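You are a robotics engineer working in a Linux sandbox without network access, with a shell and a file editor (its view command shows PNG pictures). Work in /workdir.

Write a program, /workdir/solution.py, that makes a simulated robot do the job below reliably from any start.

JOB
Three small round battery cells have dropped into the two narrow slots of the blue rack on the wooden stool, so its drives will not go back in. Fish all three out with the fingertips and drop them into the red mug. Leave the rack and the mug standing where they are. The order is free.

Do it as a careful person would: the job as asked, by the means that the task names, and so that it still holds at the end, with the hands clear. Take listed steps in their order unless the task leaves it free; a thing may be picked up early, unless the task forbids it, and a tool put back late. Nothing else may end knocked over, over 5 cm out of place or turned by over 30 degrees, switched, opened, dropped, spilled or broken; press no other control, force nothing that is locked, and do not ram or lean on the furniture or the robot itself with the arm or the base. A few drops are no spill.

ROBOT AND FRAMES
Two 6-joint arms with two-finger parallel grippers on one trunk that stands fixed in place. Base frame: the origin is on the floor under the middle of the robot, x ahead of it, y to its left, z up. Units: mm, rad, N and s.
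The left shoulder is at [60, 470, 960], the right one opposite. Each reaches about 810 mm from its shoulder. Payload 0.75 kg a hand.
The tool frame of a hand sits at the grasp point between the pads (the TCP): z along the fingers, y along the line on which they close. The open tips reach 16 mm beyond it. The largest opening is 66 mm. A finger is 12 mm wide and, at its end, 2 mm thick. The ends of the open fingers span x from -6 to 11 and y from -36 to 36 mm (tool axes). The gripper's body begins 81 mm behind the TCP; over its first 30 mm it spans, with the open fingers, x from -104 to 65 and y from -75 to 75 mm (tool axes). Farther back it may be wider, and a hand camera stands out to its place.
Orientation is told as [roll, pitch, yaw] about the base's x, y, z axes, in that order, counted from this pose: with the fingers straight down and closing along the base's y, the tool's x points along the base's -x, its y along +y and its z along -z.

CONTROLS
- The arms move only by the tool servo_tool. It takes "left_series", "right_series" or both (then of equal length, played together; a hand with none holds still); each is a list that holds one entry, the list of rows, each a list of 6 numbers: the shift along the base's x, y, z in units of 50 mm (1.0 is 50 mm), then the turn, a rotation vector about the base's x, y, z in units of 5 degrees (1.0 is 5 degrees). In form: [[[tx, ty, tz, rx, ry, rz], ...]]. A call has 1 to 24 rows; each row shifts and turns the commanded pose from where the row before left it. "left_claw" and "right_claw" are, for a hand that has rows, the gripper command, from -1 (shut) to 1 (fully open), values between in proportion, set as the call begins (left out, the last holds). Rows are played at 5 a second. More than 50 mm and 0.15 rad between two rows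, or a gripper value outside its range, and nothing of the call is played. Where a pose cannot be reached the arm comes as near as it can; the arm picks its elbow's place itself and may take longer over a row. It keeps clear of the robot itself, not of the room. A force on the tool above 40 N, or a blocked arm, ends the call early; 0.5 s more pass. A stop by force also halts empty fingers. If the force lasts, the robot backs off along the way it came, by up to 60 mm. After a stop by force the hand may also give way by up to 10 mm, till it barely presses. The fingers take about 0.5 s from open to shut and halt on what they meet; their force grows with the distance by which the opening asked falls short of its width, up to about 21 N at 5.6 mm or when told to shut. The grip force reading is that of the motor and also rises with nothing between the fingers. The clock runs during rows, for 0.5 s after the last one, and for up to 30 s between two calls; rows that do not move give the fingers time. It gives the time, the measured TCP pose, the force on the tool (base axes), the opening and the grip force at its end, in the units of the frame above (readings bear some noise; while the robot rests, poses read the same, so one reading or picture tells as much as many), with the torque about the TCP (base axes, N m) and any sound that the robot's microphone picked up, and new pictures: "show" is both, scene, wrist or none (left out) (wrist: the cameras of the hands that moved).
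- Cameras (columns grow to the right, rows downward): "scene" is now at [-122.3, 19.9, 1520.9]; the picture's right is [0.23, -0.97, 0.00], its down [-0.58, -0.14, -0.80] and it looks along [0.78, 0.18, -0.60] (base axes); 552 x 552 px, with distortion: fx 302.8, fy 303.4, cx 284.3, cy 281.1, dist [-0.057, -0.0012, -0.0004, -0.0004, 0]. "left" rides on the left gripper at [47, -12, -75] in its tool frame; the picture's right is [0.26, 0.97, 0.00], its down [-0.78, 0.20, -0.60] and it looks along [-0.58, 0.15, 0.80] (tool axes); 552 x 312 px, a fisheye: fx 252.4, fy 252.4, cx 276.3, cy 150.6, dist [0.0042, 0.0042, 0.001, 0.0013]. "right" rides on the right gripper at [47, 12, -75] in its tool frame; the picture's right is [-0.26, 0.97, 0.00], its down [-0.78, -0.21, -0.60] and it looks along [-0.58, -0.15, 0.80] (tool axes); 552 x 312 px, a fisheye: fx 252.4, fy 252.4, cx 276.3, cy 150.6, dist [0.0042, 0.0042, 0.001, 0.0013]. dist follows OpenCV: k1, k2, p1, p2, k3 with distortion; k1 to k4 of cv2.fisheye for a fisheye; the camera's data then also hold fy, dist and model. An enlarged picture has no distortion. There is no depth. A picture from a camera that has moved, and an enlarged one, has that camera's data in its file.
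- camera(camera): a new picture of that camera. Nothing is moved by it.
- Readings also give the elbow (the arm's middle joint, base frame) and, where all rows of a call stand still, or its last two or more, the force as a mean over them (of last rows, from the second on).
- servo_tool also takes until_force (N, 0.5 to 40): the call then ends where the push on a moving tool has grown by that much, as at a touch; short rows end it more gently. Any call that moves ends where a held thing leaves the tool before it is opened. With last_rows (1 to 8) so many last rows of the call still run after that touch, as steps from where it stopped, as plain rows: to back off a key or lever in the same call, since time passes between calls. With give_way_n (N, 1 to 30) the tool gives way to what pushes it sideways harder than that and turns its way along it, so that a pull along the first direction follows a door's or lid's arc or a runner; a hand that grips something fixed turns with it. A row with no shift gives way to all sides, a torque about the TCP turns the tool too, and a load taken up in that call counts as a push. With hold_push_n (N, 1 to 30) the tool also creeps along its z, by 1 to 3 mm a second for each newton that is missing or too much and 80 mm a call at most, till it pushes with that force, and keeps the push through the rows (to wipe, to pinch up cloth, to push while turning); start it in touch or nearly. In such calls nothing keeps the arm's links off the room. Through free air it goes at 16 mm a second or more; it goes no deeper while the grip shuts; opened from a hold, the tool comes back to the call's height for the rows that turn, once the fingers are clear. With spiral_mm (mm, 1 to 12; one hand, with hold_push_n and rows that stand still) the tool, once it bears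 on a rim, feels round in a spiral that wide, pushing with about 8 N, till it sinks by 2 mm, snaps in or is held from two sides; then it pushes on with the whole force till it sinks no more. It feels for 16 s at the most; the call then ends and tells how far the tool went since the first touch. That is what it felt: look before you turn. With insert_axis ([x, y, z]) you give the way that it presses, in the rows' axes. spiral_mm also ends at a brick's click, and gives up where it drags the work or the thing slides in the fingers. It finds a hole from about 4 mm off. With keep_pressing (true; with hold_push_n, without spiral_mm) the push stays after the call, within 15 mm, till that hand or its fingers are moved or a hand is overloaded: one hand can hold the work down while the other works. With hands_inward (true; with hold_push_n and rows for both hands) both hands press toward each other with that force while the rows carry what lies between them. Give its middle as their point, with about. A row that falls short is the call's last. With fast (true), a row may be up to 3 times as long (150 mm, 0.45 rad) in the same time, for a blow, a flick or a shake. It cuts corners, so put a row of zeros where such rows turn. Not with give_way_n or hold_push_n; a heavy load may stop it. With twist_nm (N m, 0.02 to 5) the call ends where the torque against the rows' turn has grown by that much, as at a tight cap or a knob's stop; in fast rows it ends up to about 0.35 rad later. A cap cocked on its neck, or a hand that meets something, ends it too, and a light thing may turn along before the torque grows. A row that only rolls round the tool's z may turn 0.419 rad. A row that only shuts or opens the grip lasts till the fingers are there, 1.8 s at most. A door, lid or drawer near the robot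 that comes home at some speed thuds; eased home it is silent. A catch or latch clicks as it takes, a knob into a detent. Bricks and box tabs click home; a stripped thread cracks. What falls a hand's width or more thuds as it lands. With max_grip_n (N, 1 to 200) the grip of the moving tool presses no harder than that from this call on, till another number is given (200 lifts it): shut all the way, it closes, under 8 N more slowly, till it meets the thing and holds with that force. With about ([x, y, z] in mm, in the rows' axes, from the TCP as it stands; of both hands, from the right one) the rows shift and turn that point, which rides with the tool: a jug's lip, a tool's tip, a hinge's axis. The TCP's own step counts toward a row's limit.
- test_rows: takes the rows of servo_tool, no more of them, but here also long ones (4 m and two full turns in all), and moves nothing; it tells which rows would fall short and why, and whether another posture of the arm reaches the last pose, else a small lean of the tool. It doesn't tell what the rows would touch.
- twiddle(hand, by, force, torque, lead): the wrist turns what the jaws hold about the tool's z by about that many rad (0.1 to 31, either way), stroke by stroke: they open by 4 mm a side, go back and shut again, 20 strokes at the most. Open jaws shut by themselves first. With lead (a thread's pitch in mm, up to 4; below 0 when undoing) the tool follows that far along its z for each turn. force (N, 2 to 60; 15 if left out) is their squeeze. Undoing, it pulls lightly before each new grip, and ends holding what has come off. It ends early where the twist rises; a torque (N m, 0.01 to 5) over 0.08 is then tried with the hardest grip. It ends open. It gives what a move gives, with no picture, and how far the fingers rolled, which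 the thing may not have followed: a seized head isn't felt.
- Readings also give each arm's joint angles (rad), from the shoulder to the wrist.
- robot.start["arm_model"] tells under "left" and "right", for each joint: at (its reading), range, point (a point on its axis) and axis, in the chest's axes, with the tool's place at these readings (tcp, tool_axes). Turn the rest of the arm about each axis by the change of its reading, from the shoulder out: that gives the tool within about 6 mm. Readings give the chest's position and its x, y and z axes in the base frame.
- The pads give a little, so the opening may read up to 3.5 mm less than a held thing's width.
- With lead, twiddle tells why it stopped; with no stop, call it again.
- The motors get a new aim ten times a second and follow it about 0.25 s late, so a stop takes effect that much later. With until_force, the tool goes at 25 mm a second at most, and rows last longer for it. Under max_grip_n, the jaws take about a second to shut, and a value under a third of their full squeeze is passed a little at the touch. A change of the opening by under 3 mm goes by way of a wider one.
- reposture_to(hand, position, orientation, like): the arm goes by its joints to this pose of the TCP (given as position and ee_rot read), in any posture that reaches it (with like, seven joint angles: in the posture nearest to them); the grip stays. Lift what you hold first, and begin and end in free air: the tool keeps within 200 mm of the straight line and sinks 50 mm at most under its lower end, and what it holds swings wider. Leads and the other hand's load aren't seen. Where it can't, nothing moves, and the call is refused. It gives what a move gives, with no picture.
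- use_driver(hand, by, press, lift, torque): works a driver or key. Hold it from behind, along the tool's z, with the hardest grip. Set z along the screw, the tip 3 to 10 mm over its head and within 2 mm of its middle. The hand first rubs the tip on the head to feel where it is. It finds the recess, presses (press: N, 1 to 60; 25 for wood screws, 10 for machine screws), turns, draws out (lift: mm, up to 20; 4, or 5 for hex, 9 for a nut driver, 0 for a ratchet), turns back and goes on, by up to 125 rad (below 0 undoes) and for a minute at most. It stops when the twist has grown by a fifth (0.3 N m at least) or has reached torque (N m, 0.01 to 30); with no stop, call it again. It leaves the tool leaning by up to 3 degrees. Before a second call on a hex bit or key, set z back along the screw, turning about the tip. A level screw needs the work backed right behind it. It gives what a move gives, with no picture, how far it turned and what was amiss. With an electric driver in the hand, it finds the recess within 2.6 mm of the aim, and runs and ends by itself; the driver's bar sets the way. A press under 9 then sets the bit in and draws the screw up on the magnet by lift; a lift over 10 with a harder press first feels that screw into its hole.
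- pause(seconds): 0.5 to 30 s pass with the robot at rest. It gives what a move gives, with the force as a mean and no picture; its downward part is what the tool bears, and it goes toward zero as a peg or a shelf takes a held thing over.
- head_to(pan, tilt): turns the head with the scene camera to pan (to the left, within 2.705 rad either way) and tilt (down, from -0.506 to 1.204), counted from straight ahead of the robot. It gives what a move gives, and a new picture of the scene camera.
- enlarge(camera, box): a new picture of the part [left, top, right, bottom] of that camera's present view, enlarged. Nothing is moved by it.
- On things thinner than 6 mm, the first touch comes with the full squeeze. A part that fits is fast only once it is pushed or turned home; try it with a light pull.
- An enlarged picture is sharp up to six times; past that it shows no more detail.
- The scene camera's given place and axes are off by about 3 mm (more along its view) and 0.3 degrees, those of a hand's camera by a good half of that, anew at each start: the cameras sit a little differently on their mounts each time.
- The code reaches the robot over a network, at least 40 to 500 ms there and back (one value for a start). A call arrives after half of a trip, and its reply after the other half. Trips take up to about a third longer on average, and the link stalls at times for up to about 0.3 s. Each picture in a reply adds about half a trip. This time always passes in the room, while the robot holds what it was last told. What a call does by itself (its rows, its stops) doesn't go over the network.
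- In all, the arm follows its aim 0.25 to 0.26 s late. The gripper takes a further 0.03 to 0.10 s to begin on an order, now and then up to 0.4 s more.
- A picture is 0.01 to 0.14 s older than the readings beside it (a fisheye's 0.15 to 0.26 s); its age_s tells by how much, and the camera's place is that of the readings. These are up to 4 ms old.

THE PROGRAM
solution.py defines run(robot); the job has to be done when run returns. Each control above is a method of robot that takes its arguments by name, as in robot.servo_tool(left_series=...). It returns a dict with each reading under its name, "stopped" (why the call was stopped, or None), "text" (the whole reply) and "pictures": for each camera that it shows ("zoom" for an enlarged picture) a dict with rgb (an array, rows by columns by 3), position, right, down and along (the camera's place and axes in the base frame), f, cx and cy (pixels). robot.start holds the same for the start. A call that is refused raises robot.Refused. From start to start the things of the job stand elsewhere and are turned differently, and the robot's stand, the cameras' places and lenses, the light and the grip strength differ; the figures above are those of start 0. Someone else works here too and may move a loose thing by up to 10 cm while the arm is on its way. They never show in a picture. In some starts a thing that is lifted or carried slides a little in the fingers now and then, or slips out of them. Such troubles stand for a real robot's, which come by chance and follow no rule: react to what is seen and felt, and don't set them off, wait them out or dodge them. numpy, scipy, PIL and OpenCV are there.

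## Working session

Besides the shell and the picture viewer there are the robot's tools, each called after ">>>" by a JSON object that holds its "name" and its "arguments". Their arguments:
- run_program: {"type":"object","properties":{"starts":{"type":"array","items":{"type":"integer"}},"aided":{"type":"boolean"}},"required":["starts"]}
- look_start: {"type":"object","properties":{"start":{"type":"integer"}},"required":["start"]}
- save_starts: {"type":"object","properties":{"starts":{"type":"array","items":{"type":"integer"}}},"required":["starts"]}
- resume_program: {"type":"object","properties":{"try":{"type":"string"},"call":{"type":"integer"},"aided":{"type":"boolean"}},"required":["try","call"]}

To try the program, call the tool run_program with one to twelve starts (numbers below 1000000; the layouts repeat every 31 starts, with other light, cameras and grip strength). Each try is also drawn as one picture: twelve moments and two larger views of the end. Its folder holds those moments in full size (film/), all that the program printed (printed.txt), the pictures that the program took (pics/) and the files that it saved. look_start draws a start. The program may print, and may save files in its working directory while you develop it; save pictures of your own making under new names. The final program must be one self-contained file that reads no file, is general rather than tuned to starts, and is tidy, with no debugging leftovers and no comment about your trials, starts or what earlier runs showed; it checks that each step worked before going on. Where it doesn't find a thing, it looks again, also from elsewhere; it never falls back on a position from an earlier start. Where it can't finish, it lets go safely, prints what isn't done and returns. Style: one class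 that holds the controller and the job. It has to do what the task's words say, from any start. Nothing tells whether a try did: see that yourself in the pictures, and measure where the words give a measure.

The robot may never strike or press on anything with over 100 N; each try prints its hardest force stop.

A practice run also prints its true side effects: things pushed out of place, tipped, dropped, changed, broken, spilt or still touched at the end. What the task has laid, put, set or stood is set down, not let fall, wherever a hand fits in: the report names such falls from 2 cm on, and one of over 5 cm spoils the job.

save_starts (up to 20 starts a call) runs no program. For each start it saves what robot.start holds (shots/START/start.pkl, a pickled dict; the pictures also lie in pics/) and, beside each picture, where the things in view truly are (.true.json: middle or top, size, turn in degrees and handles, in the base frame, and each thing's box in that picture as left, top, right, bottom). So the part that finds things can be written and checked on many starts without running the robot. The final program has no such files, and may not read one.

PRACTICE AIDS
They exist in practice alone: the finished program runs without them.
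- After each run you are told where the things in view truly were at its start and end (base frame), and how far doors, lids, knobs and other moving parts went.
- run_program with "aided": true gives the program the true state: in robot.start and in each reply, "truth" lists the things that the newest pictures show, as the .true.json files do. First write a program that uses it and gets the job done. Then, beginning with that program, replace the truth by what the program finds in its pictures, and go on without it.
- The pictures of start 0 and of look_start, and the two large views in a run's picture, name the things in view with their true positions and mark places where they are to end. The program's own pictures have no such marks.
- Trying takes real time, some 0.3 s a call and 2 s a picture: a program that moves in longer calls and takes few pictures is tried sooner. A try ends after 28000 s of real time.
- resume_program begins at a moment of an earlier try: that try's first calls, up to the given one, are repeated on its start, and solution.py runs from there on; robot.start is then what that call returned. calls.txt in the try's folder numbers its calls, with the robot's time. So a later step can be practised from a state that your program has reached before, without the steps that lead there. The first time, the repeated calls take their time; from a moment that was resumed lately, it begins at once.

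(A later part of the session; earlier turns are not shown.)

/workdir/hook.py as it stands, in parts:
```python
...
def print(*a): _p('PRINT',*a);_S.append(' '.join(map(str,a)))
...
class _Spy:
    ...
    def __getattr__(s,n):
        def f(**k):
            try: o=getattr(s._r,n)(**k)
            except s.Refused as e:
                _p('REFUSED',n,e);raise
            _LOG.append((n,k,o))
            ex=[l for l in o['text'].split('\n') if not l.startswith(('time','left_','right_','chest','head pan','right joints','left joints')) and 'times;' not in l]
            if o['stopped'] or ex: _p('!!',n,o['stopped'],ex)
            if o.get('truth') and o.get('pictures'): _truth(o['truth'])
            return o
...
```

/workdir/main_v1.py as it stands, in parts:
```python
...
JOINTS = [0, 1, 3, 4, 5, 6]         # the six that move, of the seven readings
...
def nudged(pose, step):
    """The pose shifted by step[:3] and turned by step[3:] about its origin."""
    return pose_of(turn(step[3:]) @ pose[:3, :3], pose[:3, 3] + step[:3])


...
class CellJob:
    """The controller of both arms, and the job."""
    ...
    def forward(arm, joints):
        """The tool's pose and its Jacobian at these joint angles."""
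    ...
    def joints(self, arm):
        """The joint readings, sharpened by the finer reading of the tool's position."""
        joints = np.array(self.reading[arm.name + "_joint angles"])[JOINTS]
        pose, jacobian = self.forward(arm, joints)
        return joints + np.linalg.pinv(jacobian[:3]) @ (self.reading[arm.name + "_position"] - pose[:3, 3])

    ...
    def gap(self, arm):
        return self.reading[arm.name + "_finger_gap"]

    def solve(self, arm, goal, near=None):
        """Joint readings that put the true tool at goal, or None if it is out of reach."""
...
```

>>> {"name": "run_program", "arguments": {"starts": [1,10,11,12,13,14,15,16,17,18,19,20], "aided": true}}

```text
start 1: the program ran to its end; ended at 188 s after 108 calls; force stops 0; side effects: none; picture: runs/012_start1/film.png
truly, at the start (base frame, mm): rechargeable cell middle [566.0, -42.0, 769.0], turned -45.0 degrees; mug middle [609.0, 85.0, 786.0], turned -167.0 degrees; rechargeable cell middle [523.0, 0.0, 769.0], turned -45.0 degrees; rechargeable cell middle [544.0, -22.0, 791.0], turned -45.0 degrees; disk rack middle [523.0, -42.0, 761.0], turned -45.0 degrees
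truly, at the end (base frame, mm): mug middle [609.0, 85.0, 786.0], turned -167.0 degrees; disk rack middle [523.0, -42.0, 761.0], turned -45.0 degrees
Trying again: the mug is not where it was seen.
Trying again: the right arm was stopped on its way.
Trying again: the mug is not where it was seen. delivered 3

start 10: the program ran to its end; ended at 176 s after 108 calls; force stops 0; side effects: none; picture: runs/012_start10/film.png
truly, at the start (base frame, mm): rechargeable cell middle [530.0, -78.0, 769.0], turned -45.0 degrees; mug middle [611.0, 18.0, 786.0], turned 165.0 degrees; rechargeable cell middle [488.0, -35.0, 769.0], turned -45.0 degrees; rechargeable cell middle [509.0, -57.0, 791.0], turned -45.0 degrees; disk rack middle [488.0, -78.0, 761.0], turned -45.0 degrees
truly, at the end (base frame, mm): mug middle [611.0, 18.0, 786.0], turned 165.0 degrees; disk rack middle [488.0, -78.0, 761.0], turned -45.0 degrees
Trying again: the hand does not come to rest at the cell.
Trying again: the mug is not where it was seen. delivered 3

start 11: the program ran to its end; ended at 181 s after 119 calls; force stops 3, the hardest at 40 N; side effects: none; picture: runs/012_start11/film.png
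truly, at the start (base frame, mm): rechargeable cell middle [530.0, -78.0, 769.0], turned -45.0 degrees; mug middle [629.0, 14.0, 786.0], turned -51.0 degrees; rechargeable cell middle [488.0, -35.0, 769.0], turned -45.0 degrees; rechargeable cell middle [509.0, -57.0, 791.0], turned -45.0 degrees; disk rack middle [488.0, -78.0, 761.0], turned -45.0 degrees
truly, at the end (base frame, mm): mug middle [629.0, 14.0, 786.0], turned -51.0 degrees; disk rack middle [488.0, -77.0, 761.0], turned -45.0 degrees
Trying again: the right arm was stopped on its way.
Trying again: the hand does not come to rest at the cell.
Trying again: the mug is not where it was seen.
Trying again: the right arm was stopped on its way.
Trying again: the right arm was stopped on its way. delivered 3

start 12: the program ran to its end; ended at 110 s after 74 calls; force stops 0; side effects: none; picture: runs/012_start12/film.png
truly, at the start (base frame, mm): rechargeable cell middle [530.0, -78.0, 769.0], turned -45.0 degrees; mug middle [573.0, 51.0, 786.0], turned -3.0 degrees; rechargeable cell middle [488.0, -35.0, 769.0], turned -45.0 degrees; rechargeable cell middle [509.0, -57.0, 791.0], turned -45.0 degrees; disk rack middle [488.0, -78.0, 761.0], turned -45.0 degrees
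truly, at the end (base frame, mm): mug middle [573.0, 51.0, 786.0], turned -3.0 degrees; disk rack middle [488.0, -78.0, 761.0], turned -45.0 degrees
 delivered 3

start 13: the program ran to its end; ended at 247 s after 149 calls; force stops 0; side effects: none; picture: runs/012_start13/film.png
truly, at the start (base frame, mm): rechargeable cell middle [530.0, -148.0, 769.0], turned -45.0 degrees; mug middle [607.0, -60.0, 786.0], turned 19.0 degrees; rechargeable cell middle [488.0, -106.0, 769.0], turned -45.0 degrees; rechargeable cell middle [509.0, -127.0, 791.0], turned -45.0 degrees; disk rack middle [488.0, -148.0, 761.0], turned -45.0 degrees
truly, at the end (base frame, mm): rechargeable cell middle [610.0, -57.0, 770.0], turned -44.0 degrees; mug middle [608.0, -59.0, 786.0], turned 19.0 degrees; rechargeable cell middle [580.0, -73.0, 769.0], turned -47.0 degrees; disk rack middle [488.0, -148.0, 761.0], turned -45.0 degrees
Trying again: the mug is not where it was seen.
Trying again: the rack is not where it was seen.
Trying again: the rack is not where it was seen.
Trying again: the rack is not where it was seen.
Trying again: the rack is not where it was seen.
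Trying again: the mug is not where it was seen.
Trying again: the rack is not where it was seen.
Trying again: the mug is not where it was seen. delivered 3

start 14: the program ran to its end; ended at 143 s after 88 calls; force stops 0; side effects: none; picture: runs/012_start14/film.png
truly, at the start (base frame, mm): rechargeable cell middle [530.0, -78.0, 769.0], turned -45.0 degrees; mug middle [625.0, -3.0, 786.0], turned -43.0 degrees; rechargeable cell middle [488.0, -35.0, 769.0], turned -45.0 degrees; rechargeable cell middle [509.0, -57.0, 791.0], turned -45.0 degrees; disk rack middle [488.0, -78.0, 761.0], turned -45.0 degrees
truly, at the end (base frame, mm): rechargeable cell middle [620.0, -5.0, 753.0], turned -63.0 degrees; mug middle [625.0, -3.0, 786.0], turned -43.0 degrees; rechargeable cell middle [610.0, 7.0, 758.0], turned -56.0 degrees; rechargeable cell middle [598.0, 18.0, 753.0], turned 147.0 degrees; disk rack middle [488.0, -78.0, 761.0], turned -45.0 degrees
Trying again: the mug is not where it was seen.
Trying again: the mug is not where it was seen. delivered 3

start 15: the program ran to its end; ended at 144 s after 83 calls; force stops 0; side effects: none; picture: runs/012_start15/film.png
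truly, at the start (base frame, mm): rechargeable cell middle [566.0, -113.0, 769.0], turned -45.0 degrees; mug middle [593.0, 15.0, 786.0], turned 50.0 degrees; rechargeable cell middle [523.0, -71.0, 769.0], turned -45.0 degrees; rechargeable cell middle [544.0, -92.0, 791.0], turned -45.0 degrees; disk rack middle [523.0, -113.0, 761.0], turned -45.0 degrees
truly, at the end (base frame, mm): mug middle [593.0, 15.0, 786.0], turned 50.0 degrees; disk rack middle [523.0, -113.0, 761.0], turned -45.0 degrees
Trying again: the mug is not where it was seen. delivered 3

start 16: the program ran to its end; ended at 174 s after 97 calls; force stops 0; side effects: none; picture: runs/012_start16/film.png
truly, at the start (base frame, mm): rechargeable cell middle [530.0, -78.0, 769.0], turned -45.0 degrees; mug middle [631.0, -35.0, 786.0], turned 142.0 degrees; rechargeable cell middle [488.0, -35.0, 769.0], turned -45.0 degrees; rechargeable cell middle [509.0, -57.0, 791.0], turned -45.0 degrees; disk rack middle [488.0, -78.0, 761.0], turned -45.0 degrees
truly, at the end (base frame, mm): mug middle [632.0, -35.0, 786.0], turned 142.0 degrees; rechargeable cell middle [640.0, -31.0, 753.0], turned -68.0 degrees; rechargeable cell middle [651.0, -45.0, 753.0], turned -76.0 degrees; disk rack middle [488.0, -78.0, 761.0], turned -45.0 degrees
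Trying again: the hand does not come to rest at the cell.
Trying again: the mug is not where it was seen. delivered 3

start 17: the program ran to its end; ended at 131 s after 90 calls; force stops 0; side effects: none; picture: runs/012_start17/film.png
truly, at the start (base frame, mm): rechargeable cell middle [530.0, -78.0, 769.0], turned -45.0 degrees; mug middle [586.0, 42.0, 786.0], turned -140.0 degrees; rechargeable cell middle [488.0, -35.0, 769.0], turned -45.0 degrees; rechargeable cell middle [509.0, -57.0, 791.0], turned -45.0 degrees; disk rack middle [488.0, -78.0, 761.0], turned -45.0 degrees
truly, at the end (base frame, mm): mug middle [586.0, 42.0, 786.0], turned -140.0 degrees; disk rack middle [488.0, -78.0, 761.0], turned -45.0 degrees
Trying again: the mug is not where it was seen.
Trying again: the mug is not where it was seen. delivered 3

start 18: the program ran to its end; ended at 125 s after 89 calls; force stops 0; side effects: none; picture: runs/012_start18/film.png
truly, at the start (base frame, mm): rechargeable cell middle [566.0, -113.0, 769.0], turned -45.0 degrees; mug middle [599.0, 19.0, 786.0], turned -14.0 degrees; rechargeable cell middle [523.0, -71.0, 769.0], turned -45.0 degrees; rechargeable cell middle [544.0, -92.0, 791.0], turned -45.0 degrees; disk rack middle [523.0, -113.0, 761.0], turned -45.0 degrees
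truly, at the end (base frame, mm): mug middle [599.0, 19.0, 786.0], turned -14.0 degrees; disk rack middle [523.0, -113.0, 761.0], turned -45.0 degrees
Trying again: the mug is not where it was seen.
Trying again: the mug is not where it was seen. delivered 3

start 19: the program ran to its end; ended at 122 s after 85 calls; force stops 0; side effects: none; picture: runs/012_start19/film.png
truly, at the start (base frame, mm): rechargeable cell middle [566.0, -42.0, 769.0], turned -45.0 degrees; mug middle [643.0, 45.0, 786.0], turned 11.0 degrees; rechargeable cell middle [523.0, 0.0, 769.0], turned -45.0 degrees; rechargeable cell middle [544.0, -22.0, 791.0], turned -45.0 degrees; disk rack middle [523.0, -42.0, 761.0], turned -45.0 degrees
truly, at the end (base frame, mm): mug middle [643.0, 45.0, 786.0], turned 11.0 degrees; rechargeable cell middle [642.0, 37.0, 753.0], turned 165.0 degrees; disk rack middle [523.0, -42.0, 761.0], turned -45.0 degrees
Trying again: the mug is not where it was seen.
Trying again: the mug is not where it was seen. delivered 3

start 20: the program ran to its end; ended at 131 s after 83 calls; force stops 0; side effects: none; picture: runs/012_start20/film.png
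truly, at the start (base frame, mm): rechargeable cell middle [530.0, -78.0, 769.0], turned -45.0 degrees; mug middle [576.0, 46.0, 786.0], turned -1.0 degrees; rechargeable cell middle [488.0, -35.0, 769.0], turned -45.0 degrees; rechargeable cell middle [509.0, -57.0, 791.0], turned -45.0 degrees; disk rack middle [488.0, -78.0, 761.0], turned -45.0 degrees
truly, at the end (base frame, mm): mug middle [576.0, 46.0, 786.0], turned -1.0 degrees; disk rack middle [488.0, -78.0, 761.0], turned -45.0 degrees
Trying again: the mug is not where it was seen.
Trying again: the mug is not where it was seen. delivered 3
```

```bash
cd /workdir; grep -h 'wrist mug' runs/012_*/log.txt | sed 's/.*fit//' | awk '{printf "%s | ", $0} NR%3==0{print ""}'; echo; grep -B2 '!!' runs/012_start{1,11}/log.txt | cut -d/ -f2- | cut -c1-280; grep -h -B5 'come to rest' runs/012_*/log.txt | cut -c1-170; grep -B2 'rack is not' runs/012_start13/log.txt | cut -c1-170 | head -8
```

```text
 [-0.8  0.8  2. ] share 0.88 n 7 |  [-1.6  0.4  2.6] share 0.89 n 8 |  [4.1 1.4 2. ] share 1.00 n 5 | 
 [0.7 0.6 2.9] share 1.00 n 8 |  [3.1 1.4 2.9] share 0.93 n 28 |  [-1.7 -0.6  3.3] share 1.00 n 27 | 
 [-3.3  0.1  4.7] share 1.00 n 14 |  [ 2.4 -0.   0.7] share 1.00 n 6 |  [ 2.1 -0.3  0.5] share 1.00 n 5 | 
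 [-1.8 -0.8  2.8] share 0.94 n 17 |  [ 1.3 -0.8  0.6] share 0.80 n 4 |  [-2.1 -1.4  3. ] share 0.81 n 13 | 
 [-1.7 -0.3  3.8] share 0.81 n 13 |  [ 0.7 -2.4  3. ] share 1.00 n 28 |  [-0.9 -2.1  2.8] share 1.00 n 16 | 
 [-1.1 -1.2  4. ] share 1.00 n 16 |  [ 0.3 -1.2  2.8] share 0.90 n 9 |  [-2.5 -0.9  4.5] share 0.95 n 19 | 
 [ 0.6 -0.1 -0.1] share 1.00 n 7 |  [-1.6 -0.3  2.9] share 0.92 n 12 |  [ 2.2 -0.3  0.2] share 0.88 n 7 | 
 [-1.2  0.4  5.4] share 1.00 n 21 |  [-1.1 -2.2  3.9] share 0.96 n 24 |  [ 1.5 -0.2  0.6] share 1.00 n 7 | 
 [-2.7 -0.9  4.4] share 0.92 n 12 |  [ 2.5 -1.1  0.5] share 1.00 n 7 |  [ 2.6 -1.3  0.4] share 1.00 n 6 | 
 [-3.1 -1.1  3.7] share 1.00 n 27 |  [-2.7  0.6  4.2] share 1.00 n 12 |  [-1.8 -0.8  3.5] share 0.92 n 11 | 
 [-1.7 -0.4  3.5] share 1.00 n 16 |  [-2.4 -2.6  3.7] share 0.96 n 25 |  [-3.2 -1.4  4.6] share 0.83 n 10 | 
 [-3.1 -1.4  4.6] share 0.91 n 10 |  [-2.1 -2.1  3.7] share 0.88 n 14 |  [-0.6 -0.5  2.9] share 0.97 n 30 | 
 [1.5 0.8 1.4] share 0.91 n 10 |  [-2.1 -0.   4.3] share 1.00 n 11 |  [-2.7 -1.6  2.7] share 1.00 n 11 | 
 [-1.9 -1.5  4.1] share 0.86 n 12 |  [ 1.  -3.6  2. ] share 0.88 n 7 |  [-0.7 -3.4  2.5] share 1.00 n 26 | 
 [-0.2 -1.5  3.9] share 0.90 n 27 |  [-0.3 -1.3  3.9] share 1.00 n 9 |  [ 2.2 -0.6  0.5] share 0.80 n 8 | 
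 [-0.4 -0.3  2.8] share 0.89 n 24 |  [ 2.5 -0.3  1.3] share 1.00 n 6 |  [2.3 0.3 1.3] share 1.00 n 6 | 
 [3.8 1.3 1.5] share 1.00 n 6 |  [2.3 0.7 1.2] share 1.00 n 6 |  [-4.  -1.1  2.4] share 0.95 n 19 | 
 [0.7 1.6 0.3] share 1.00 n 7 |  [-0.7  0.6  0.5] share 1.00 n 7 |  [-2.  -1.   4.9] share 1.00 n 11 | 
 [-3.1 -0.8  4.5] share 1.00 n 10 | 
012_start1/log.txt-[ 77.3 #45] move r tips [28.3 33.3 42.4] lean 24 err [-0.7  1.2 -0. ] q [0.67, 1.07, 0.74, 0.15, 0.93, -0.36] F 24 gap 21.6 
012_start1/log.txt-[ 78.9 #46] grip 0 gap 12.7 force 24.7 
012_start1/log.txt:[ 78.9 #47] !! servo_tool stopped in row 7 (right hand): the held thing left the tool; the commanded pose is now the measured one ['stopped in row 7 (right hand): the held thing left the tool; the commanded pose is now the measured one']
--
012_start11/log.txt-[ 25.2 #17] refine_cell [-0.1 29.9 52. ] ax[-0.0, 1.0, 0.0] lv45 sup568 sh1.00 
012_start11/log.txt-[ 26.5 #18] move r tips [-0.4 33.4 42.2] lean 8 err [-2.1  0.4  0.2] q [0.73, 1.07, 0.68, 0.05, 1.25, -0.01] F 13 gap 21.8 
012_start11/log.txt:[ 26.5 #19] !! servo_tool stopped in row 3 (right hand): the force on the tool passed its limit at 40 N (the readings are from after the stop); the commanded pose is now the measured one ['stops so far: 1, the hardest at 40 N', 'stopped in row 3 (right hand): 
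012_start11/log.txt-[ 27.8 #19] PRINT Trying again: the right arm was stopped on its way.
012_start11/log.txt:[ 27.8 #20] !! servo_tool None ['stops so far: 1, the hardest at 40 N']
012_start11/log.txt-[ 30.8 #20] move r tips [ -0.6   5.6 171.2] lean 10 err [-10.3  -1.3 -16. ] q [0.72, 0.77, 0.83, 0.05, 1.37, -0.01] F 33 gap 21.8 
012_start11/log.txt:[ 30.8 #21] !! servo_tool None ['stops so far: 1, the hardest at 40 N']
012_start11/log.txt-[ 33.3 #21] move r tips [  -5.3 -259.6  336.4] lean 15 err [ -9.6  -0.9 -22.8] q [0.7, -0.3, 1.81, 0.05, 1.38, 0.03] F 16 gap 21.8 
012_start11/log.txt:[ 33.3 #22] !! reposture_to None ['stops so far: 1, the hardest at 40 N']
012_start11/log.txt-[ 34.2 #23] find_mug [620.9  28.6 737.7] yaw -50 box-middle [633.1  14.1 737.7] rel [ 16.3 165.5   0. ] 
012_start11/log.txt-[ 34.2 #23] survey rack [492.2 -76.7 737.7] yaw -45.1 
012_start11/log.txt:[ 34.2 #24] !! servo_tool None ['stops so far: 1, the hardest at 40 N']
--
012_start11/log.txt-[ 36.8 #25] plan_grasp left tips [-28.8  30.6  46.9] lean 24 z [0.4, 0.04, -0.91] y [-0.1, 1.0, 0.0] gap 20 room 3.2 score 6.2 (0.9s)
012_start11/log.txt-[ 36.8 #25] plan_grasp left tips [33.9 32.  47.9] lean 44 z [0.68, 0.13, -0.72] y [-0.19, 0.98, 0.0] gap 20 room 1.9 score 4.0 (0.5s)
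012_start11/log.txt:[ 36.8 #26] !! servo_tool None ['stops so far: 1, the hardest at 40 N']
--
012_start11/log.txt-[ 46.0 #27] locate_hand True share 0.85 n 64 tips [ 2.2 22.6 76. ] bias [ 14.  10.  -6. -49.  -1. -38.] [0.6 2.6 0.1] 
012_start11/log.txt-[ 46.0 #27] refine_cell [-0.  29.9 52. ] ax[0.0, -1.0, 0.0] lv45 sup615 sh1.00 
012_start11/log.txt:[ 46.0 #28] !! servo_tool None ['stops so far: 1, the hardest at 40 N']
--
012_start11/log.txt-[ 47.5 #29] locate_hand True share 0.81 n 54 tips [ 1.3 28.4 65.7] bias [ 14.  10.  -6. -50.  -1. -37.] [0.7 2.7 0.1] 
012_start11/log.txt-[ 47.5 #29] refine_cell [-0.3 29.9 52. ] ax[0.0, -1.0, 0.0] lv45 sup605 sh1.00 
012_start11/log.txt:[ 47.5 #30] !! servo_tool None ['stops so far: 1, the hardest at 40 N']
--
012_start11/log.txt-[ 49.0 #31] locate_hand True share 0.81 n 44 tips [ 0.2 30.3 49.8] bias [ 14.  10.  -6. -49.  -1. -37.] [0.5 2.5 0.1] 
012_start11/log.txt-[ 49.0 #31] refine_cell [-0.3 29.6 52. ] ax[0.0, -1.0, 0.0] lv45 sup573 sh0.99 
012_start11/log.txt:[ 49.0 #32] !! servo_tool None ['stops so far: 1, the hardest at 40 N']
012_start11/log.txt-[ 50.3 #32] move r tips [-0.4 31.4 40. ] lean 8 err [-0.1  0.1  2.2] q [0.72, 1.06, 0.71, 0.06, 1.23, -0.02] F 32 gap 21.8 
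012_start11/log.txt:[ 50.3 #33] !! servo_tool None ['stops so far: 1, the hardest at 40 N']
012_start11/log.txt-[ 51.5 #33] move r tips [-1.3 28.6 36.5] lean 7 err [3.2 0.9 5.3] q [0.72, 1.06, 0.71, 0.06, 1.24, -0.02] F 40 gap 21.8 
012_start11/log.txt:[ 51.5 #34] !! servo_tool None ['stops so far: 1, the hardest at 40 N']
012_start11/log.txt-[ 53.0 #34] move r tips [-1.3 30.7 39.8] lean 8 err [0.6 0.9 2.3] q [0.72, 1.06, 0.7, 0.06, 1.24, -0.02] F 9 gap 21.8 
012_start11/log.txt:[ 53.0 #35] !! servo_tool None ['stops so far: 1, the hardest at 40 N']
012_start11/log.txt-[ 54.0 #35] move r tips [-1.2 31.8 39.9] lean 8 err [-0.4  0.8  2.3] q [0.72, 1.06, 0.7, 0.06, 1.23, -0.02] F 13 gap 21.8 
012_start11/log.txt:[ 54.0 #36] !! servo_tool None ['stops so far: 1, the hardest at 40 N']
012_start11/log.txt-[ 55.1 #36] move r tips [-0.7 31.8 39.8] lean 8 err [-0.4  0.4  2.4] q [0.72, 1.06, 0.7, 0.06, 1.23, -0.02] F 21 gap 21.8 
012_start11/log.txt-[ 55.1 #36] PRINT Trying again: the hand does not come to rest at the cell.
012_start11/log.txt:[ 55.1 #37] !! servo_tool None ['stops so far: 1, the hardest at 40 N']
012_start11/log.txt-[ 57.9 #37] move r tips [ -0.9  -6.3 139.8] lean 7 err [ 5.8 -1.4 13.4] q [0.72, 0.78, 0.9, 0.06, 1.34, -0.02] F 31 gap 21.8 
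012_start11/log.txt:[ 57.9 #38] !! servo_tool None ['stops so far: 1, the hardest at 40 N']
--
012_start11/log.txt-[ 60.7 #39] find_mug [621.   28.7 737.7] yaw -50 box-middle [633.2  14.1 737.7] rel [ 16.4 165.6   0. ] 
012_start11/log.txt-[ 60.7 #39] survey rack [492.3 -76.7 737.7] yaw -45.0 
012_start11/log.txt:[ 60.7 #40] !! servo_tool None ['stops so far: 1, the hardest at 40 N']
--
012_start11/log.txt-[ 63.6 #41] plan_grasp left tips [-28.8  30.2  46.9] lean 24 z [0.41, 0.0, -0.91] y [-0.01, 1.0, 0.0] gap 20 room 3.1 score 6.2 (1.1s)
012_start11/log.txt-[ 63.6 #41] plan_grasp left tips [35.3 31.4 46.5] lean 44 z [0.69, 0.07, -0.72] y [-0.11, 0.99, 0.0] gap 20 room 1.3 score 4.4 (0.6s)
012_start11/log.txt:[ 63.6 #42] !! servo_tool None ['stops so far: 1, the hardest at 40 N']
--
012_start11/log.txt-[ 73.7 #43] locate_hand True share 0.85 n 63 tips [ 0.5 23.1 70.8] bias [ 13.  11.  -5. -49.  -2. -38.] [0.3 3.1 0.5] 
012_start11/log.txt-[ 73.7 #43] refine_cell [-0.1 29.8 52. ] ax[-0.01, -1.0, 0.0] lv45 sup608 sh1.00 
012_start11/log.txt:[ 73.7 #44] !! servo_tool None ['stops so far: 1, the hardest at 40 N']
012_start11/log.txt-[ 75.0 #44] move r tips [ 0.  27.4 61.1] lean 8 err [ 1.1 -0.2  4.6] q [0.72, 1.01, 0.74, 0.05, 1.26, -0.0] F 26 gap 21.8 
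012_start11/log.txt:[ 75.0 #45] !! servo_tool None ['stops so far: 1, the hardest at 40 N']
012_start11/log.txt-[ 76.3 #45] move r tips [-1.1 24.9 60.9] lean 7 err [3.6 1.  4.5] q [0.72, 1.01, 0.74, 0.05, 1.27, 0.0] F 16 gap 21.8 
012_start11/log.txt:[ 76.3 #46] !! servo_tool None ['stops so far: 1, the hardest at 40 N']
--
012_start11/log.txt-[ 77.5 #47] locate_hand True share 0.83 n 53 tips [-0.5 27.8 62.6] bias [ 13.  11.  -6. -48.  -2. -38.] [0.2 3.1 0.3] 
012_start11/log.txt-[ 77.5 #47] refine_cell [-0.1 29.8 52. ] ax[-0.01, -1.0, 0.0] lv45 sup598 sh1.00 
012_start11/log.txt:[ 77.5 #48] !! servo_tool None ['stops so far: 1, the hardest at 40 N']
--
012_start11/log.txt-[ 79.2 #49] locate_hand True share 0.80 n 43 tips [-0.1 29.8 47.8] bias [ 13.  11.  -6. -49.  -3. -39.] [0.3 2.9 0.2] 
012_start11/log.txt-[ 79.2 #49] refine_cell [-0.2 29.9 52. ] ax[-0.01, -1.0, 0.0] lv45 sup566 sh1.00 
012_start11/log.txt:[ 79.2 #50] !! servo_tool None ['stops so far: 1, the hardest at 40 N']
012_start11/log.txt-[ 80.5 #50] move r tips [-0.  31.5 40.4] lean 8 err [ 0.  -0.1  1.7] q [0.73, 1.06, 0.7, 0.05, 1.24, 0.0] F 33 gap 21.8 
012_start11/log.txt:[ 80.5 #51] !! servo_tool None ['stops so far: 1, the hardest at 40 N']
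012_start11/log.txt-[ 81.9 #51] grip 0 gap 12.6 force 32.6 
012_start11/log.txt:[ 81.9 #52] !! servo_tool None ['stops so far: 1, the hardest at 40 N']
012_start11/log.txt-[ 83.3 #52] move r tips [-0.4 28.1 42.7] lean 7 err [ 7.2  0.6 11.8] q [0.72, 1.06, 0.7, 0.05, 1.26, 0.0] F 9 gap 12.6 
012_start11/log.txt:[ 83.3 #53] !! servo_tool None ['stops so far: 1, the hardest at 40 N']
--
012_start11/log.txt-[ 85.0 #55] find_mug [621.3  29.  737.7] yaw 175 box-middle [602.3  30.7 737.7] rel [ 16.4 166.    0. ] 
012_start11/log.txt-[ 85.0 #55] plan_release right tips-mug [ 8.1  7.2 93.7] cell-mug [ 0.   0.  99.3] lean 54 risk 0.0 
012_start11/log.txt:[ 85.0 #56] !! servo_tool None ['stops so far: 1, the hardest at 40 N']
--
012_start11/log.txt-[ 88.2 #57] TRUTH cell [614.  28. 871.] yaw -60.0 tilt 44
012_start11/log.txt-[ 88.2 #57] wrist mug fit [-1.8 -0.8  2.8] share 0.94 n 17
012_start11/log.txt:[ 88.2 #58] !! servo_tool None ['stops so far: 1, the hardest at 40 N']
012_start11/log.txt-[ 90.0 #58] move r tips [ 15.  175.6  99.9] lean 54 err [-3.3  1.4 -1.3] q [0.71, 1.09, 0.74, 0.06, 0.36, 0.03] F 11 gap 12.6 
012_start11/log.txt:[ 90.0 #59] !! servo_tool None ['stops so far: 1, the hardest at 40 N']
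012_start11/log.txt-[ 91.4 #59] grip 22 gap 22.6 force 0.1 
012_start11/log.txt:[ 91.4 #60] !! servo_tool None ['stops so far: 1, the hardest at 40 N']
012_start11/log.txt-[ 93.6 #60] move r tips [ 16.6 157.7 161.6] lean 55 err [-2.2 -0.5 -1.2] q [0.71, 0.9, 0.9, 0.06, 0.38, 0.03] F 36 gap 22.6 
012_start11/log.txt:[ 93.6 #61] !! servo_tool None ['stops so far: 1, the hardest at 40 N']
--
012_start11/log.txt-[ 96.8 #62] find_mug [621.2  28.9 737.7] yaw -50 box-middle [633.4  14.4 737.7] rel [ 16.3 165.9   0. ] 
012_start11/log.txt-[ 96.8 #62] survey rack [492.2 -76.7 737.7] yaw -45.0 
012_start11/log.txt:[ 96.8 #63] !! servo_tool None ['stops so far: 1, the hardest at 40 N']
--
012_start11/log.txt-[ 99.7 #64] plan_grasp left tips [35.1 32.4 46.8] lean 48 z [0.71, 0.21, -0.67] y [-0.28, 0.96, 0.0] gap 20 room 1.8 score 4.6 (0.5s)
012_start11/log.txt-[ 99.7 #64] plan_grasp left tips [-28.6  30.2  46.9] lean 24 z [0.41, 0.0, -0.91] y [-0.01, 1.0, 0.0] gap 20 room 3.1 score 6.2 (0.9s)
012_start11/log.txt:[ 99.7 #65] !! servo_tool None ['stops so far: 1, the hardest at 40 N']
--
012_start11/log.txt-[106.7 #66] locate_hand True share 0.93 n 63 tips [-31.7  26.7  74. ] bias [ 11.  11.  -6. -46.  -0. -41.] [0.2 3.3 0. ] 
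012_start11/log.txt-[106.7 #66] refine_cell [-30.1  32.   30.5] ax[0.0, 0.0, 1.0] lv6 sup351 sh0.93 
012_start11/log.txt:[106.7 #67] !! servo_tool None ['stops so far: 1, the hardest at 40 N']
--
012_start11/log.txt-[108.3 #68] locate_hand True share 0.89 n 51 tips [-30.6  30.3  60.3] bias [ 11.  11.  -5. -41.   2. -43.] [0.8 3.7 0.6] 
012_start11/log.txt-[108.3 #68] refine_cell [-30.2  32.2  30.5] ax[0.0, 0.0, 1.0] lv6 sup356 sh0.93 
012_start11/log.txt:[108.3 #69] !! servo_tool None ['stops so far: 1, the hardest at 40 N']
--
012_start11/log.txt-[110.1 #70] locate_hand True share 0.84 n 41 tips [-28.9  32.6  43.4] bias [ 11.  11.  -5. -42.   2. -44.] [1.1 3.4 0.5] 
012_start11/log.txt-[110.1 #70] refine_cell [-30.2  31.4  30.5] ax[0.0, 0.0, 1.0] lv6 sup337 sh0.93 
012_start11/log.txt:[110.1 #71] !! servo_tool None ['stops so far: 1, the hardest at 40 N']
012_start11/log.txt-[111.8 #71] move r tips [-30.4  39.5  40.9] lean 9 err [-7.5  0.2 -5.3] q [0.78, 1.07, 0.69, 0.05, 1.21, 0.05] F 4 gap 21.8 
012_start11/log.txt:[111.8 #72] !! servo_tool None ['stops so far: 1, the hardest at 40 N']
012_start11/log.txt-[113.2 #72] move r tips [-29.3  40.   41. ] lean 9 err [-8.  -0.9 -5.3] q [0.78, 1.07, 0.69, 0.04, 1.21, 0.05] F 26 gap 21.8 
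012_start11/log.txt:[113.2 #73] !! servo_tool None ['stops so far: 1, the hardest at 40 N']
012_start11/log.txt-[114.8 #73] move r tips [-30.2  31.6  36.4] lean 7 err [ 0.9 -0.  -2. ] q [0.78, 1.07, 0.7, 0.04, 1.24, 0.04] F 4 gap 21.8 
012_start11/log.txt:[114.8 #74] !! servo_tool None ['stops so far: 1, the hardest at 40 N']
012_start11/log.txt-[116.2 #74] grip 0 gap 12.6 force 33.3 
012_start11/log.txt:[116.2 #75] !! servo_tool None ['stops so far: 1, the hardest at 40 N']
012_start11/log.txt-[118.2 #75] move r tips [-30.4  30.6  86. ] lean 8 err [ 2.1 -0.4  7.4] q [0.78, 0.98, 0.71, 0.04, 1.3, 0.04] F 39 gap 12.6 
012_start11/log.txt:[118.2 #76] !! servo_tool None ['stops so far: 1, the hardest at 40 N']
--
012_start11/log.txt-[119.7 #78] find_mug [621.4  29.2 737.7] yaw 175 box-middle [602.5  30.8 737.7] rel [ 16.3 166.2   0. ] 
012_start11/log.txt-[119.7 #78] plan_release right tips-mug [-5.7 -5.  97.9] cell-mug [ 0.   0.  88.5] lean 48 risk 0.0 
012_start11/log.txt:[119.7 #79] !! servo_tool None ['stops so far: 1, the hardest at 40 N']
--
012_start11/log.txt-[122.7 #80] wrist mug fit [ 1.3 -0.8  0.6] share 0.80 n 4
012_start11/log.txt-[122.7 #80] PRINT Trying again: the mug is not where it was seen.
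012_start11/log.txt:[122.7 #81] !! servo_tool stopped in row 4 (right hand): the force on the tool passed its limit at 40 N (the readings are from after the stop); the commanded pose is now the measured one ['stops so far: 2, the hardest at 40 N', 'stopped in row 4 (right hand): 
012_start11/log.txt-[124.3 #81] PRINT Trying again: the right arm was stopped on its way.
012_start11/log.txt:[124.3 #82] !! servo_tool stopped in row 6 (right hand): the force on the tool passed its limit at 40 N (the readings are from after the stop); the commanded pose is now the measured one ['stops so far: 3, the hardest at 40 N', 'stopped in row 6 (right hand): 
012_start11/log.txt-[126.1 #82] PRINT Trying again: the right arm was stopped on its way.
012_start11/log.txt:[126.1 #83] !! servo_tool None ['stops so far: 3, the hardest at 40 N']
012_start11/log.txt-[127.3 #83] move r tips [ 11.9 157.8 188.1] lean 51 err [-0.3  0.  -0.1] q [0.72, 0.92, 0.73, 0.05, 0.6, 0.05] F 29 gap 12.6 
012_start11/log.txt:[127.3 #84] !! servo_tool None ['stops so far: 3, the hardest at 40 N']
012_start11/log.txt-[130.8 #84] move r tips [  -6.5 -264.5  342.6] lean 15 err [ -5.8   0.1 -30. ] q [0.7, -0.32, 1.8, 0.04, 1.39, 0.04] F 15 gap 12.6 
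012_start11/log.txt:[130.8 #85] !! reposture_to None ['stops so far: 3, the hardest at 40 N']
--
012_start11/log.txt-[131.6 #86] survey rack [492.7 -76.2 737.7] yaw -45.3 
012_start11/log.txt-[131.6 #86] plan_release right tips-mug [-5.7 -5.  97.9] cell-mug [ 0.  -0.  88.5] lean 48 risk 0.0 
012_start11/log.txt:[131.6 #87] !! servo_tool None ['stops so far: 3, the hardest at 40 N']
012_start11/log.txt-[136.1 #87] move r tips [ 13.  157.  141.3] lean 47 err [2.4 2.1 1.2] q [0.71, 1.0, 0.7, 0.05, 0.61, 0.05] F 37 gap 12.6 
012_start11/log.txt-[136.1 #88] wrist mug fit [-2.1 -1.4  3. ] share 0.81 n 13
012_start11/log.txt:[136.1 #89] !! servo_tool None ['stops so far: 3, the hardest at 40 N']
012_start11/log.txt-[138.1 #89] move r tips [ 16.5 156.2 102.6] lean 48 err [-2.1 -1.8 -0.3] q [0.71, 1.04, 0.77, 0.05, 0.5, 0.03] F 7 gap 12.6 
012_start11/log.txt:[138.1 #90] !! servo_tool None ['stops so far: 3, the hardest at 40 N']
012_start11/log.txt-[139.5 #90] grip 22 gap 21.5 force 0.0 
012_start11/log.txt:[139.5 #91] !! servo_tool None ['stops so far: 3, the hardest at 40 N']
012_start11/log.txt-[141.7 #91] move r tips [ 17.3 138.9 146.8] lean 47 err [ 8.3 -0.6  7.3] q [0.71, 0.9, 0.89, 0.04, 0.53, 0.05] F 35 gap 21.5 
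012_start11/log.txt:[141.7 #92] !! servo_tool None ['stops so far: 3, the hardest at 40 N']
--
012_start11/log.txt-[144.6 #93] find_mug [621.   29.  737.7] yaw -50 box-middle [633.2  14.4 737.7] rel [ 15.4 165.2   0. ] 
012_start11/log.txt-[144.6 #93] survey rack [492.7 -76.2 737.7] yaw -45.3 
012_start11/log.txt:[144.6 #94] !! servo_tool None ['stops so far: 3, the hardest at 40 N']
--
012_start11/log.txt-[147.2 #95] plan_grasp right tips [30.4 33.4 34.7] lean 12 z [0.02, 0.21, -0.98] y [-1.0, 0.09, 0.0] gap 22 room 4.2 score 10.9 (0.8s)
012_start11/log.txt-[147.2 #95] plan_grasp left tips [35.3 33.4 47.2] lean 52 z [0.73, 0.29, -0.62] y [-0.37, 0.93, 0.0] gap 20 room 1.7 score 4.2 
012_start11/log.txt:[147.2 #96] !! servo_tool None ['stops so far: 3, the hardest at 40 N']
--
012_start11/log.txt-[151.4 #97] locate_hand True share 0.93 n 66 tips [29.5 24.  74.6] bias [  9.   8. -11. -45.   6. -44.] [-0.9  4.4 -2.3] 
012_start11/log.txt-[151.4 #97] refine_cell [30.1 31.5 30.5] ax[0.0, 0.0, 1.0] lv6 sup358 sh0.97 
012_start11/log.txt:[151.4 #98] !! servo_tool None ['stops so far: 3, the hardest at 40 N']
--
012_start11/log.txt-[152.9 #99] locate_hand True share 0.93 n 52 tips [29.6 27.8 60.9] bias [  9.   8. -11. -47.   7. -43.] [-1.3  5.1 -2.1] 
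012_start11/log.txt-[152.9 #99] refine_cell [30.1 31.5 30.5] ax[0.0, 0.0, 1.0] lv6 sup355 sh0.96 
012_start11/log.txt:[152.9 #100] !! servo_tool None ['stops so far: 3, the hardest at 40 N']
--
012_start11/log.txt-[154.6 #101] locate_hand True share 0.88 n 36 tips [29.1 32.9 44.1] bias [  8.   8. -10. -48.   9. -42.] [-1.   5.6 -1.6] 
012_start11/log.txt-[154.6 #101] refine_cell [29.4 30.8 30.5] ax[0.0, 0.0, 1.0] lv6 sup342 sh0.96 
012_start11/log.txt:[154.6 #102] !! servo_tool None ['stops so far: 3, the hardest at 40 N']
012_start11/log.txt-[156.4 #102] move r tips [30.1 31.6 33. ] lean 12 err [ 1.6 -0.6  1.4] q [0.68, 1.0, 0.85, 0.05, 1.08, 0.04] F 6 gap 21.5 
012_start11/log.txt:[156.4 #103] !! servo_tool None ['stops so far: 3, the hardest at 40 N']
012_start11/log.txt-[157.8 #103] grip 0 gap 12.6 force 33.3 
012_start11/log.txt:[157.8 #104] !! servo_tool None ['stops so far: 3, the hardest at 40 N']
012_start11/log.txt-[159.8 #104] move r tips [30.5 29.5 82.9] lean 11 err [ 3.3 -0.6  6.3] q [0.67, 0.95, 0.79, 0.05, 1.2, 0.04] F 9 gap 12.6 
012_start11/log.txt:[159.8 #105] !! servo_tool None ['stops so far: 3, the hardest at 40 N']
--
012_start11/log.txt-[161.2 #107] find_mug [621.1  29.  737.7] yaw -50 box-middle [633.3  14.4 737.7] rel [ 15.5 165.3   0. ] 
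012_start11/log.txt-[161.2 #107] plan_release right tips-mug [-3.2 -2.8 96.7] cell-mug [ 0.   0.  89.6] lean 48 risk 0.0 
012_start11/log.txt:[161.2 #108] !! servo_tool None ['stops so far: 3, the hardest at 40 N']
--
012_start11/log.txt-[164.4 #109] TRUTH cell [612.  23. 877.] yaw -44.0 tilt 36
012_start11/log.txt-[164.4 #109] wrist mug fit [-1.7 -0.3  3.8] share 0.81 n 13
012_start11/log.txt:[164.4 #110] !! servo_tool None ['stops so far: 3, the hardest at 40 N']
012_start11/log.txt-[166.4 #110] move r tips [ 12.7 157.3  94. ] lean 47 err [6.4 1.4 2.7] q [0.71, 1.06, 0.76, 0.04, 0.49, 0.04] F 8 gap 12.6 
012_start11/log.txt:[166.4 #111] !! servo_tool None ['stops so far: 3, the hardest at 40 N']
012_start11/log.txt-[167.8 #111] move r tips [ 12.8 159.3  99.5] lean 48 err [0.9 1.4 0.5] q [0.71, 1.05, 0.75, 0.05, 0.49, 0.04] F 12 gap 12.6 
012_start11/log.txt:[167.8 #112] !! servo_tool None ['stops so far: 3, the hardest at 40 N']
012_start11/log.txt-[169.2 #112] grip 22 gap 21.5 force 0.0 
012_start11/log.txt:[169.2 #113] !! servo_tool None ['stops so far: 3, the hardest at 40 N']
012_start11/log.txt-[171.2 #113] move r tips [ 13.5 141.7 155.1] lean 48 err [ 2.6 -2.2  1.3] q [0.71, 0.89, 0.88, 0.06, 0.53, 0.03] F 36 gap 21.5 
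012_start11/log.txt:[171.2 #114] !! servo_tool None ['stops so far: 3, the hardest at 40 N']
--
012_start11/log.txt-[174.5 #115] find_mug [621.1  29.  737.7] yaw -50 box-middle [633.3  14.4 737.7] rel [ 15.5 165.3   0. ] 
012_start11/log.txt-[174.5 #115] survey rack [492.7 -76.2 737.7] yaw -45.3 
012_start11/log.txt:[174.5 #116] !! servo_tool None ['stops so far: 3, the hardest at 40 N']
--
012_start11/log.txt-[177.2 #117] locate_hand True share 0.93 n 142 tips [ -3.  -48.3 174.1] bias [  9.   7. -10. -46.   7. -41.] [-1.2  4.9 -2.7] 
012_start11/log.txt-[177.2 #117] find_cells  
012_start11/log.txt:[177.2 #118] !! servo_tool None ['stops so far: 3, the hardest at 40 N']
012_start11/log.txt-[178.8 #118] move r tips [ -3.  -47.9 173.7] lean 12 err [-0.3  0.1  0.5] q [0.72, 0.51, 1.29, 0.05, 1.13, 0.04] F 19 gap 65.9 
012_start11/log.txt:[178.8 #119] !! servo_tool None ['stops so far: 3, the hardest at 40 N']
[ 66.0 #41] move r tips [-31.4  33.   33.7] lean 12 err [0.4 1.3 1. ] q [0.8, 1.03, 0.81, -0.03, 1.13, -0.09] F 27 gap 21.8 
[ 67.2 #42] move r tips [-28.3  34.5  34.5] lean 12 err [-1.3 -1.8  0.5] q [0.79, 1.04, 0.78, -0.03, 1.15, -0.09] F 30 gap 21.8 
[ 68.6 #43] move r tips [-28.6  30.8  31.4] lean 11 err [ 3.  -1.5  2.8] q [0.79, 1.04, 0.8, -0.03, 1.15, -0.09] F 32 gap 21.8 
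[ 69.8 #44] move r tips [-29.5  29.8  29.2] lean 11 err [ 4.4 -0.6  4.7] q [0.79, 1.03, 0.82, -0.03, 1.13, -0.09] F 8 gap 21.8 
[ 71.1 #45] move r tips [-30.3  30.7  31. ] lean 12 err [3.1 0.2 3.1] q [0.8, 1.03, 0.81, -0.03, 1.13, -0.09] F 8 gap 21.8 
[ 71.1 #45] PRINT Trying again: the hand does not come to rest at the cell.
--
[ 53.0 #34] move r tips [-1.3 30.7 39.8] lean 8 err [0.6 0.9 2.3] q [0.72, 1.06, 0.7, 0.06, 1.24, -0.02] F 9 gap 21.8 
[ 53.0 #35] !! servo_tool None ['stops so far: 1, the hardest at 40 N']
[ 54.0 #35] move r tips [-1.2 31.8 39.9] lean 8 err [-0.4  0.8  2.3] q [0.72, 1.06, 0.7, 0.06, 1.23, -0.02] F 13 gap 21.8 
[ 54.0 #36] !! servo_tool None ['stops so far: 1, the hardest at 40 N']
[ 55.1 #36] move r tips [-0.7 31.8 39.8] lean 8 err [-0.4  0.4  2.4] q [0.72, 1.06, 0.7, 0.06, 1.23, -0.02] F 21 gap 21.8 
[ 55.1 #36] PRINT Trying again: the hand does not come to rest at the cell.
--
[ 29.2 #15] move r tips [ 0.8 32.4 50.8] lean 8 err [-2.3 -0.8 -0.4] q [0.74, 1.01, 0.78, 0.05, 1.17, -0.07] F 5 gap 22.1 
[ 30.6 #16] move r tips [-0.3 32.2 50.2] lean 8 err [-2.1  0.3  0. ] q [0.74, 1.01, 0.78, 0.05, 1.17, -0.07] F 31 gap 22.1 
[ 31.9 #17] move r tips [-0.6 30.  45.7] lean 8 err [0.8 0.5 4.2] q [0.74, 1.01, 0.79, 0.05, 1.16, -0.07] F 32 gap 22.1 
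[ 33.2 #18] move r tips [-0.1 28.  46.8] lean 8 err [2.6 0.  2.9] q [0.74, 1.0, 0.81, 0.04, 1.16, -0.07] F 18 gap 22.1 
[ 34.5 #19] move r tips [-1.3 29.9 50.3] lean 8 err [ 0.2  1.2 -0.3] q [0.74, 1.0, 0.8, 0.05, 1.16, -0.07] F 36 gap 22.1 
[ 34.5 #19] PRINT Trying again: the hand does not come to rest at the cell.
[ 65.5 #39] move r tips [-30.7  31.5  42.7] lean 8 err [0.7 0.5 0.9] q [0.7, 0.84, 1.14, 0.01, 1.03, -0.15] F 9 gap 21.9 
[ 65.5 #40] locate_hand False share 0.85 n 33 tips [-30.7  31.5  42.7] bias [ 1.  1. -2.  9. -4. 61.] [-2.   2.1  1.3] 
[ 65.5 #40] PRINT Trying again: the rack is not where it was seen.
--
[ 84.5 #50] move r tips [30.4 31.1 43.1] lean 8 err [ 0.2 -0.6  0.7] q [0.59, 0.87, 1.08, 0.01, 1.06, -0.16] F 18 gap 22.1 
[ 84.5 #51] locate_hand False share 0.89 n 34 tips [30.4 31.1 43.1] bias [ 2. -1.  1.  2. -6. 65.] [-2.6  3.2  0.7] 
[ 84.5 #51] PRINT Trying again: the rack is not where it was seen.
--
```

```bash
cd /workdir && sed -i "s/'left joints')) and/'left joints','stops so','stopped in')) and/" hook.py && cat > t5.py <<'E'
import pickle,sys,glob
exec(open('main_v1.py').read())
D=[]
for d in sorted(sum((glob.glob(a) for a in sys.argv[1:]),[])):
    L=pickle.load(open(d+'/log.pkl','rb'))
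    class R: start=L[0][2]
    j=CellJob(R());a=j.arms[0];cmd=None
    for i,(n,k,o) in enumerate(L):
        if 'right_position' not in o: continue
        q0=j.joints(a);t0=j.reading['time'];j.reading=o;q=j.joints(a)
        if n=='reposture_to' and k['hand']=='right':
            c=np.array(k['like'])[JOINTS];cmd=j.forward(a,c)[0]
        if n=='servo_tool' and 'right_series' in k and cmd is not None:
            if o['stopped'] or 'out of reach' in o['text']: cmd=None;continue
            C=[c]
            for r in k['right_series'][0]:
                cmd=nudged(cmd,np.array(r)*np.r_[[50]*3,[np.radians(5)]*3]);c=j.solve(a,cmd,c);C.append(c)
            D.append(dict(run=d,i=i,q0=q0,q=q,C=np.array(C),F=np.r_[o['right_force'],np.array(o['right_wrist_torque'])*1e3],J=j.forward(a,q)[1],gap=j.gap(a)))
pickle.dump(D,open('/tmp/D.pkl','wb'));print(len(D))
E
python3 t5.py 'runs/012_*' 'runs/011_*' && python3 - <<'E'
import pickle,numpy as np
np.set_printoptions(precision=0,suppress=True,linewidth=200)
D=pickle.load(open('/tmp/D.pkl','rb'))
for run,lo,hi in(('012_start10',38,45),('012_start16',12,19),('012_start11',67,74)):
  for e in D:
    if e['run'].endswith(run) and lo<=e['i']<=hi:
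        tau=e['J'].T@e['F']/1e3
        print(e['i'],' | '.join('dq %4.0f lag0 %3.0f lag %3.0f tau %4.1f cmd-q0 %s'%((e['q']-e['q0'])[k]*1e3,(e['q0']-e['C'][0])[k]*1e3,(e['q']-e['C'][-1])[k]*1e3,tau[k],(e['C'][1:-1,k]-e['q0'][k])*1e3) for k in(1,2)))
E
```

```text
1035
39 dq   45 lag0   6 lag   7 tau  0.5 cmd-q0 [-7.  8. 22. 38.] | dq  -30 lag0  15 lag  10 tau  3.3 cmd-q0 [-13. -21. -30. -40.]
41 dq   21 lag0   7 lag   4 tau  2.4 cmd-q0 [ 5. 17.] | dq   -3 lag0  10 lag  21 tau  6.4 cmd-q0 [-18. -25.]
42 dq   12 lag0   4 lag  14 tau  3.0 cmd-q0 [-3.] | dq  -27 lag0  21 lag  -1 tau  6.7 cmd-q0 [-26.]
43 dq   -2 lag0  14 lag  53 tau -1.9 cmd-q0 [-47. -56.] | dq   14 lag0  -1 lag  -6 tau -6.7 cmd-q0 [ 2. 19.]
44 dq   -6 lag0  53 lag  51 tau  4.5 cmd-q0 [-57.] | dq   19 lag0  -6 lag  12 tau  2.1 cmd-q0 [8.]
45 dq   -1 lag0  51 lag  51 tau  4.1 cmd-q0 [-52.] | dq   -4 lag0  12 lag  20 tau  1.6 cmd-q0 [-23.]
13 dq   38 lag0   4 lag  17 tau -0.6 cmd-q0 [ 8. 21.] | dq  -33 lag0  21 lag  -7 tau  1.7 cmd-q0 [-19. -26.]
15 dq   31 lag0  17 lag  19 tau -2.1 cmd-q0 [ 1.  1. 13.] | dq  -17 lag0  -7 lag  -7 tau -1.6 cmd-q0 [  8. -10. -10.]
16 dq   -1 lag0  19 lag  53 tau -2.3 cmd-q0 [-46. -53.] | dq    3 lag0  -7 lag -13 tau -6.7 cmd-q0 [-2. 16.]
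17 dq    1 lag0  53 lag  57 tau -1.6 cmd-q0 [-56.] | dq   13 lag0 -13 lag  -7 tau -6.4 cmd-q0 [20.]
18 dq   -8 lag0  57 lag  53 tau  1.0 cmd-q0 [-61.] | dq   12 lag0  -7 lag   5 tau -2.8 cmd-q0 [8.]
19 dq   -2 lag0  53 lag  51 tau -2.3 cmd-q0 [-53.] | dq   -7 lag0   5 lag   6 tau -7.5 cmd-q0 [-13.]
67 dq   39 lag0  31 lag  34 tau  2.7 cmd-q0 [-11.   5.] | dq  -30 lag0  21 lag  17 tau  5.7 cmd-q0 [-35. -47.]
69 dq   34 lag0  34 lag  35 tau  2.7 cmd-q0 [-21. -11.  -1.] | dq  -10 lag0  17 lag  12 tau  6.5 cmd-q0 [-17. -17. -22.]
71 dq   16 lag0  35 lag  37 tau -1.4 cmd-q0 [-33. -27. -22.] | dq  -21 lag0  12 lag   4 tau -0.2 cmd-q0 [-32. -28. -24.]
72 dq   -0 lag0  37 lag  62 tau -3.1 cmd-q0 [-57. -60. -62.] | dq   -0 lag0   4 lag  -6 tau -5.8 cmd-q0 [-22.  -8.   6.]
73 dq   -1 lag0  62 lag  63 tau  1.1 cmd-q0 [-60. -62. -62. -64.] | dq   13 lag0  -6 lag  -3 tau  1.0 cmd-q0 [-12.   2.   2.  16.]
74 dq   -0 lag0  63 lag  63 tau -3.6 cmd-q0 [-63. -63.] | dq   -0 lag0  -3 lag  -3 tau -5.3 cmd-q0 [3. 3.]
```

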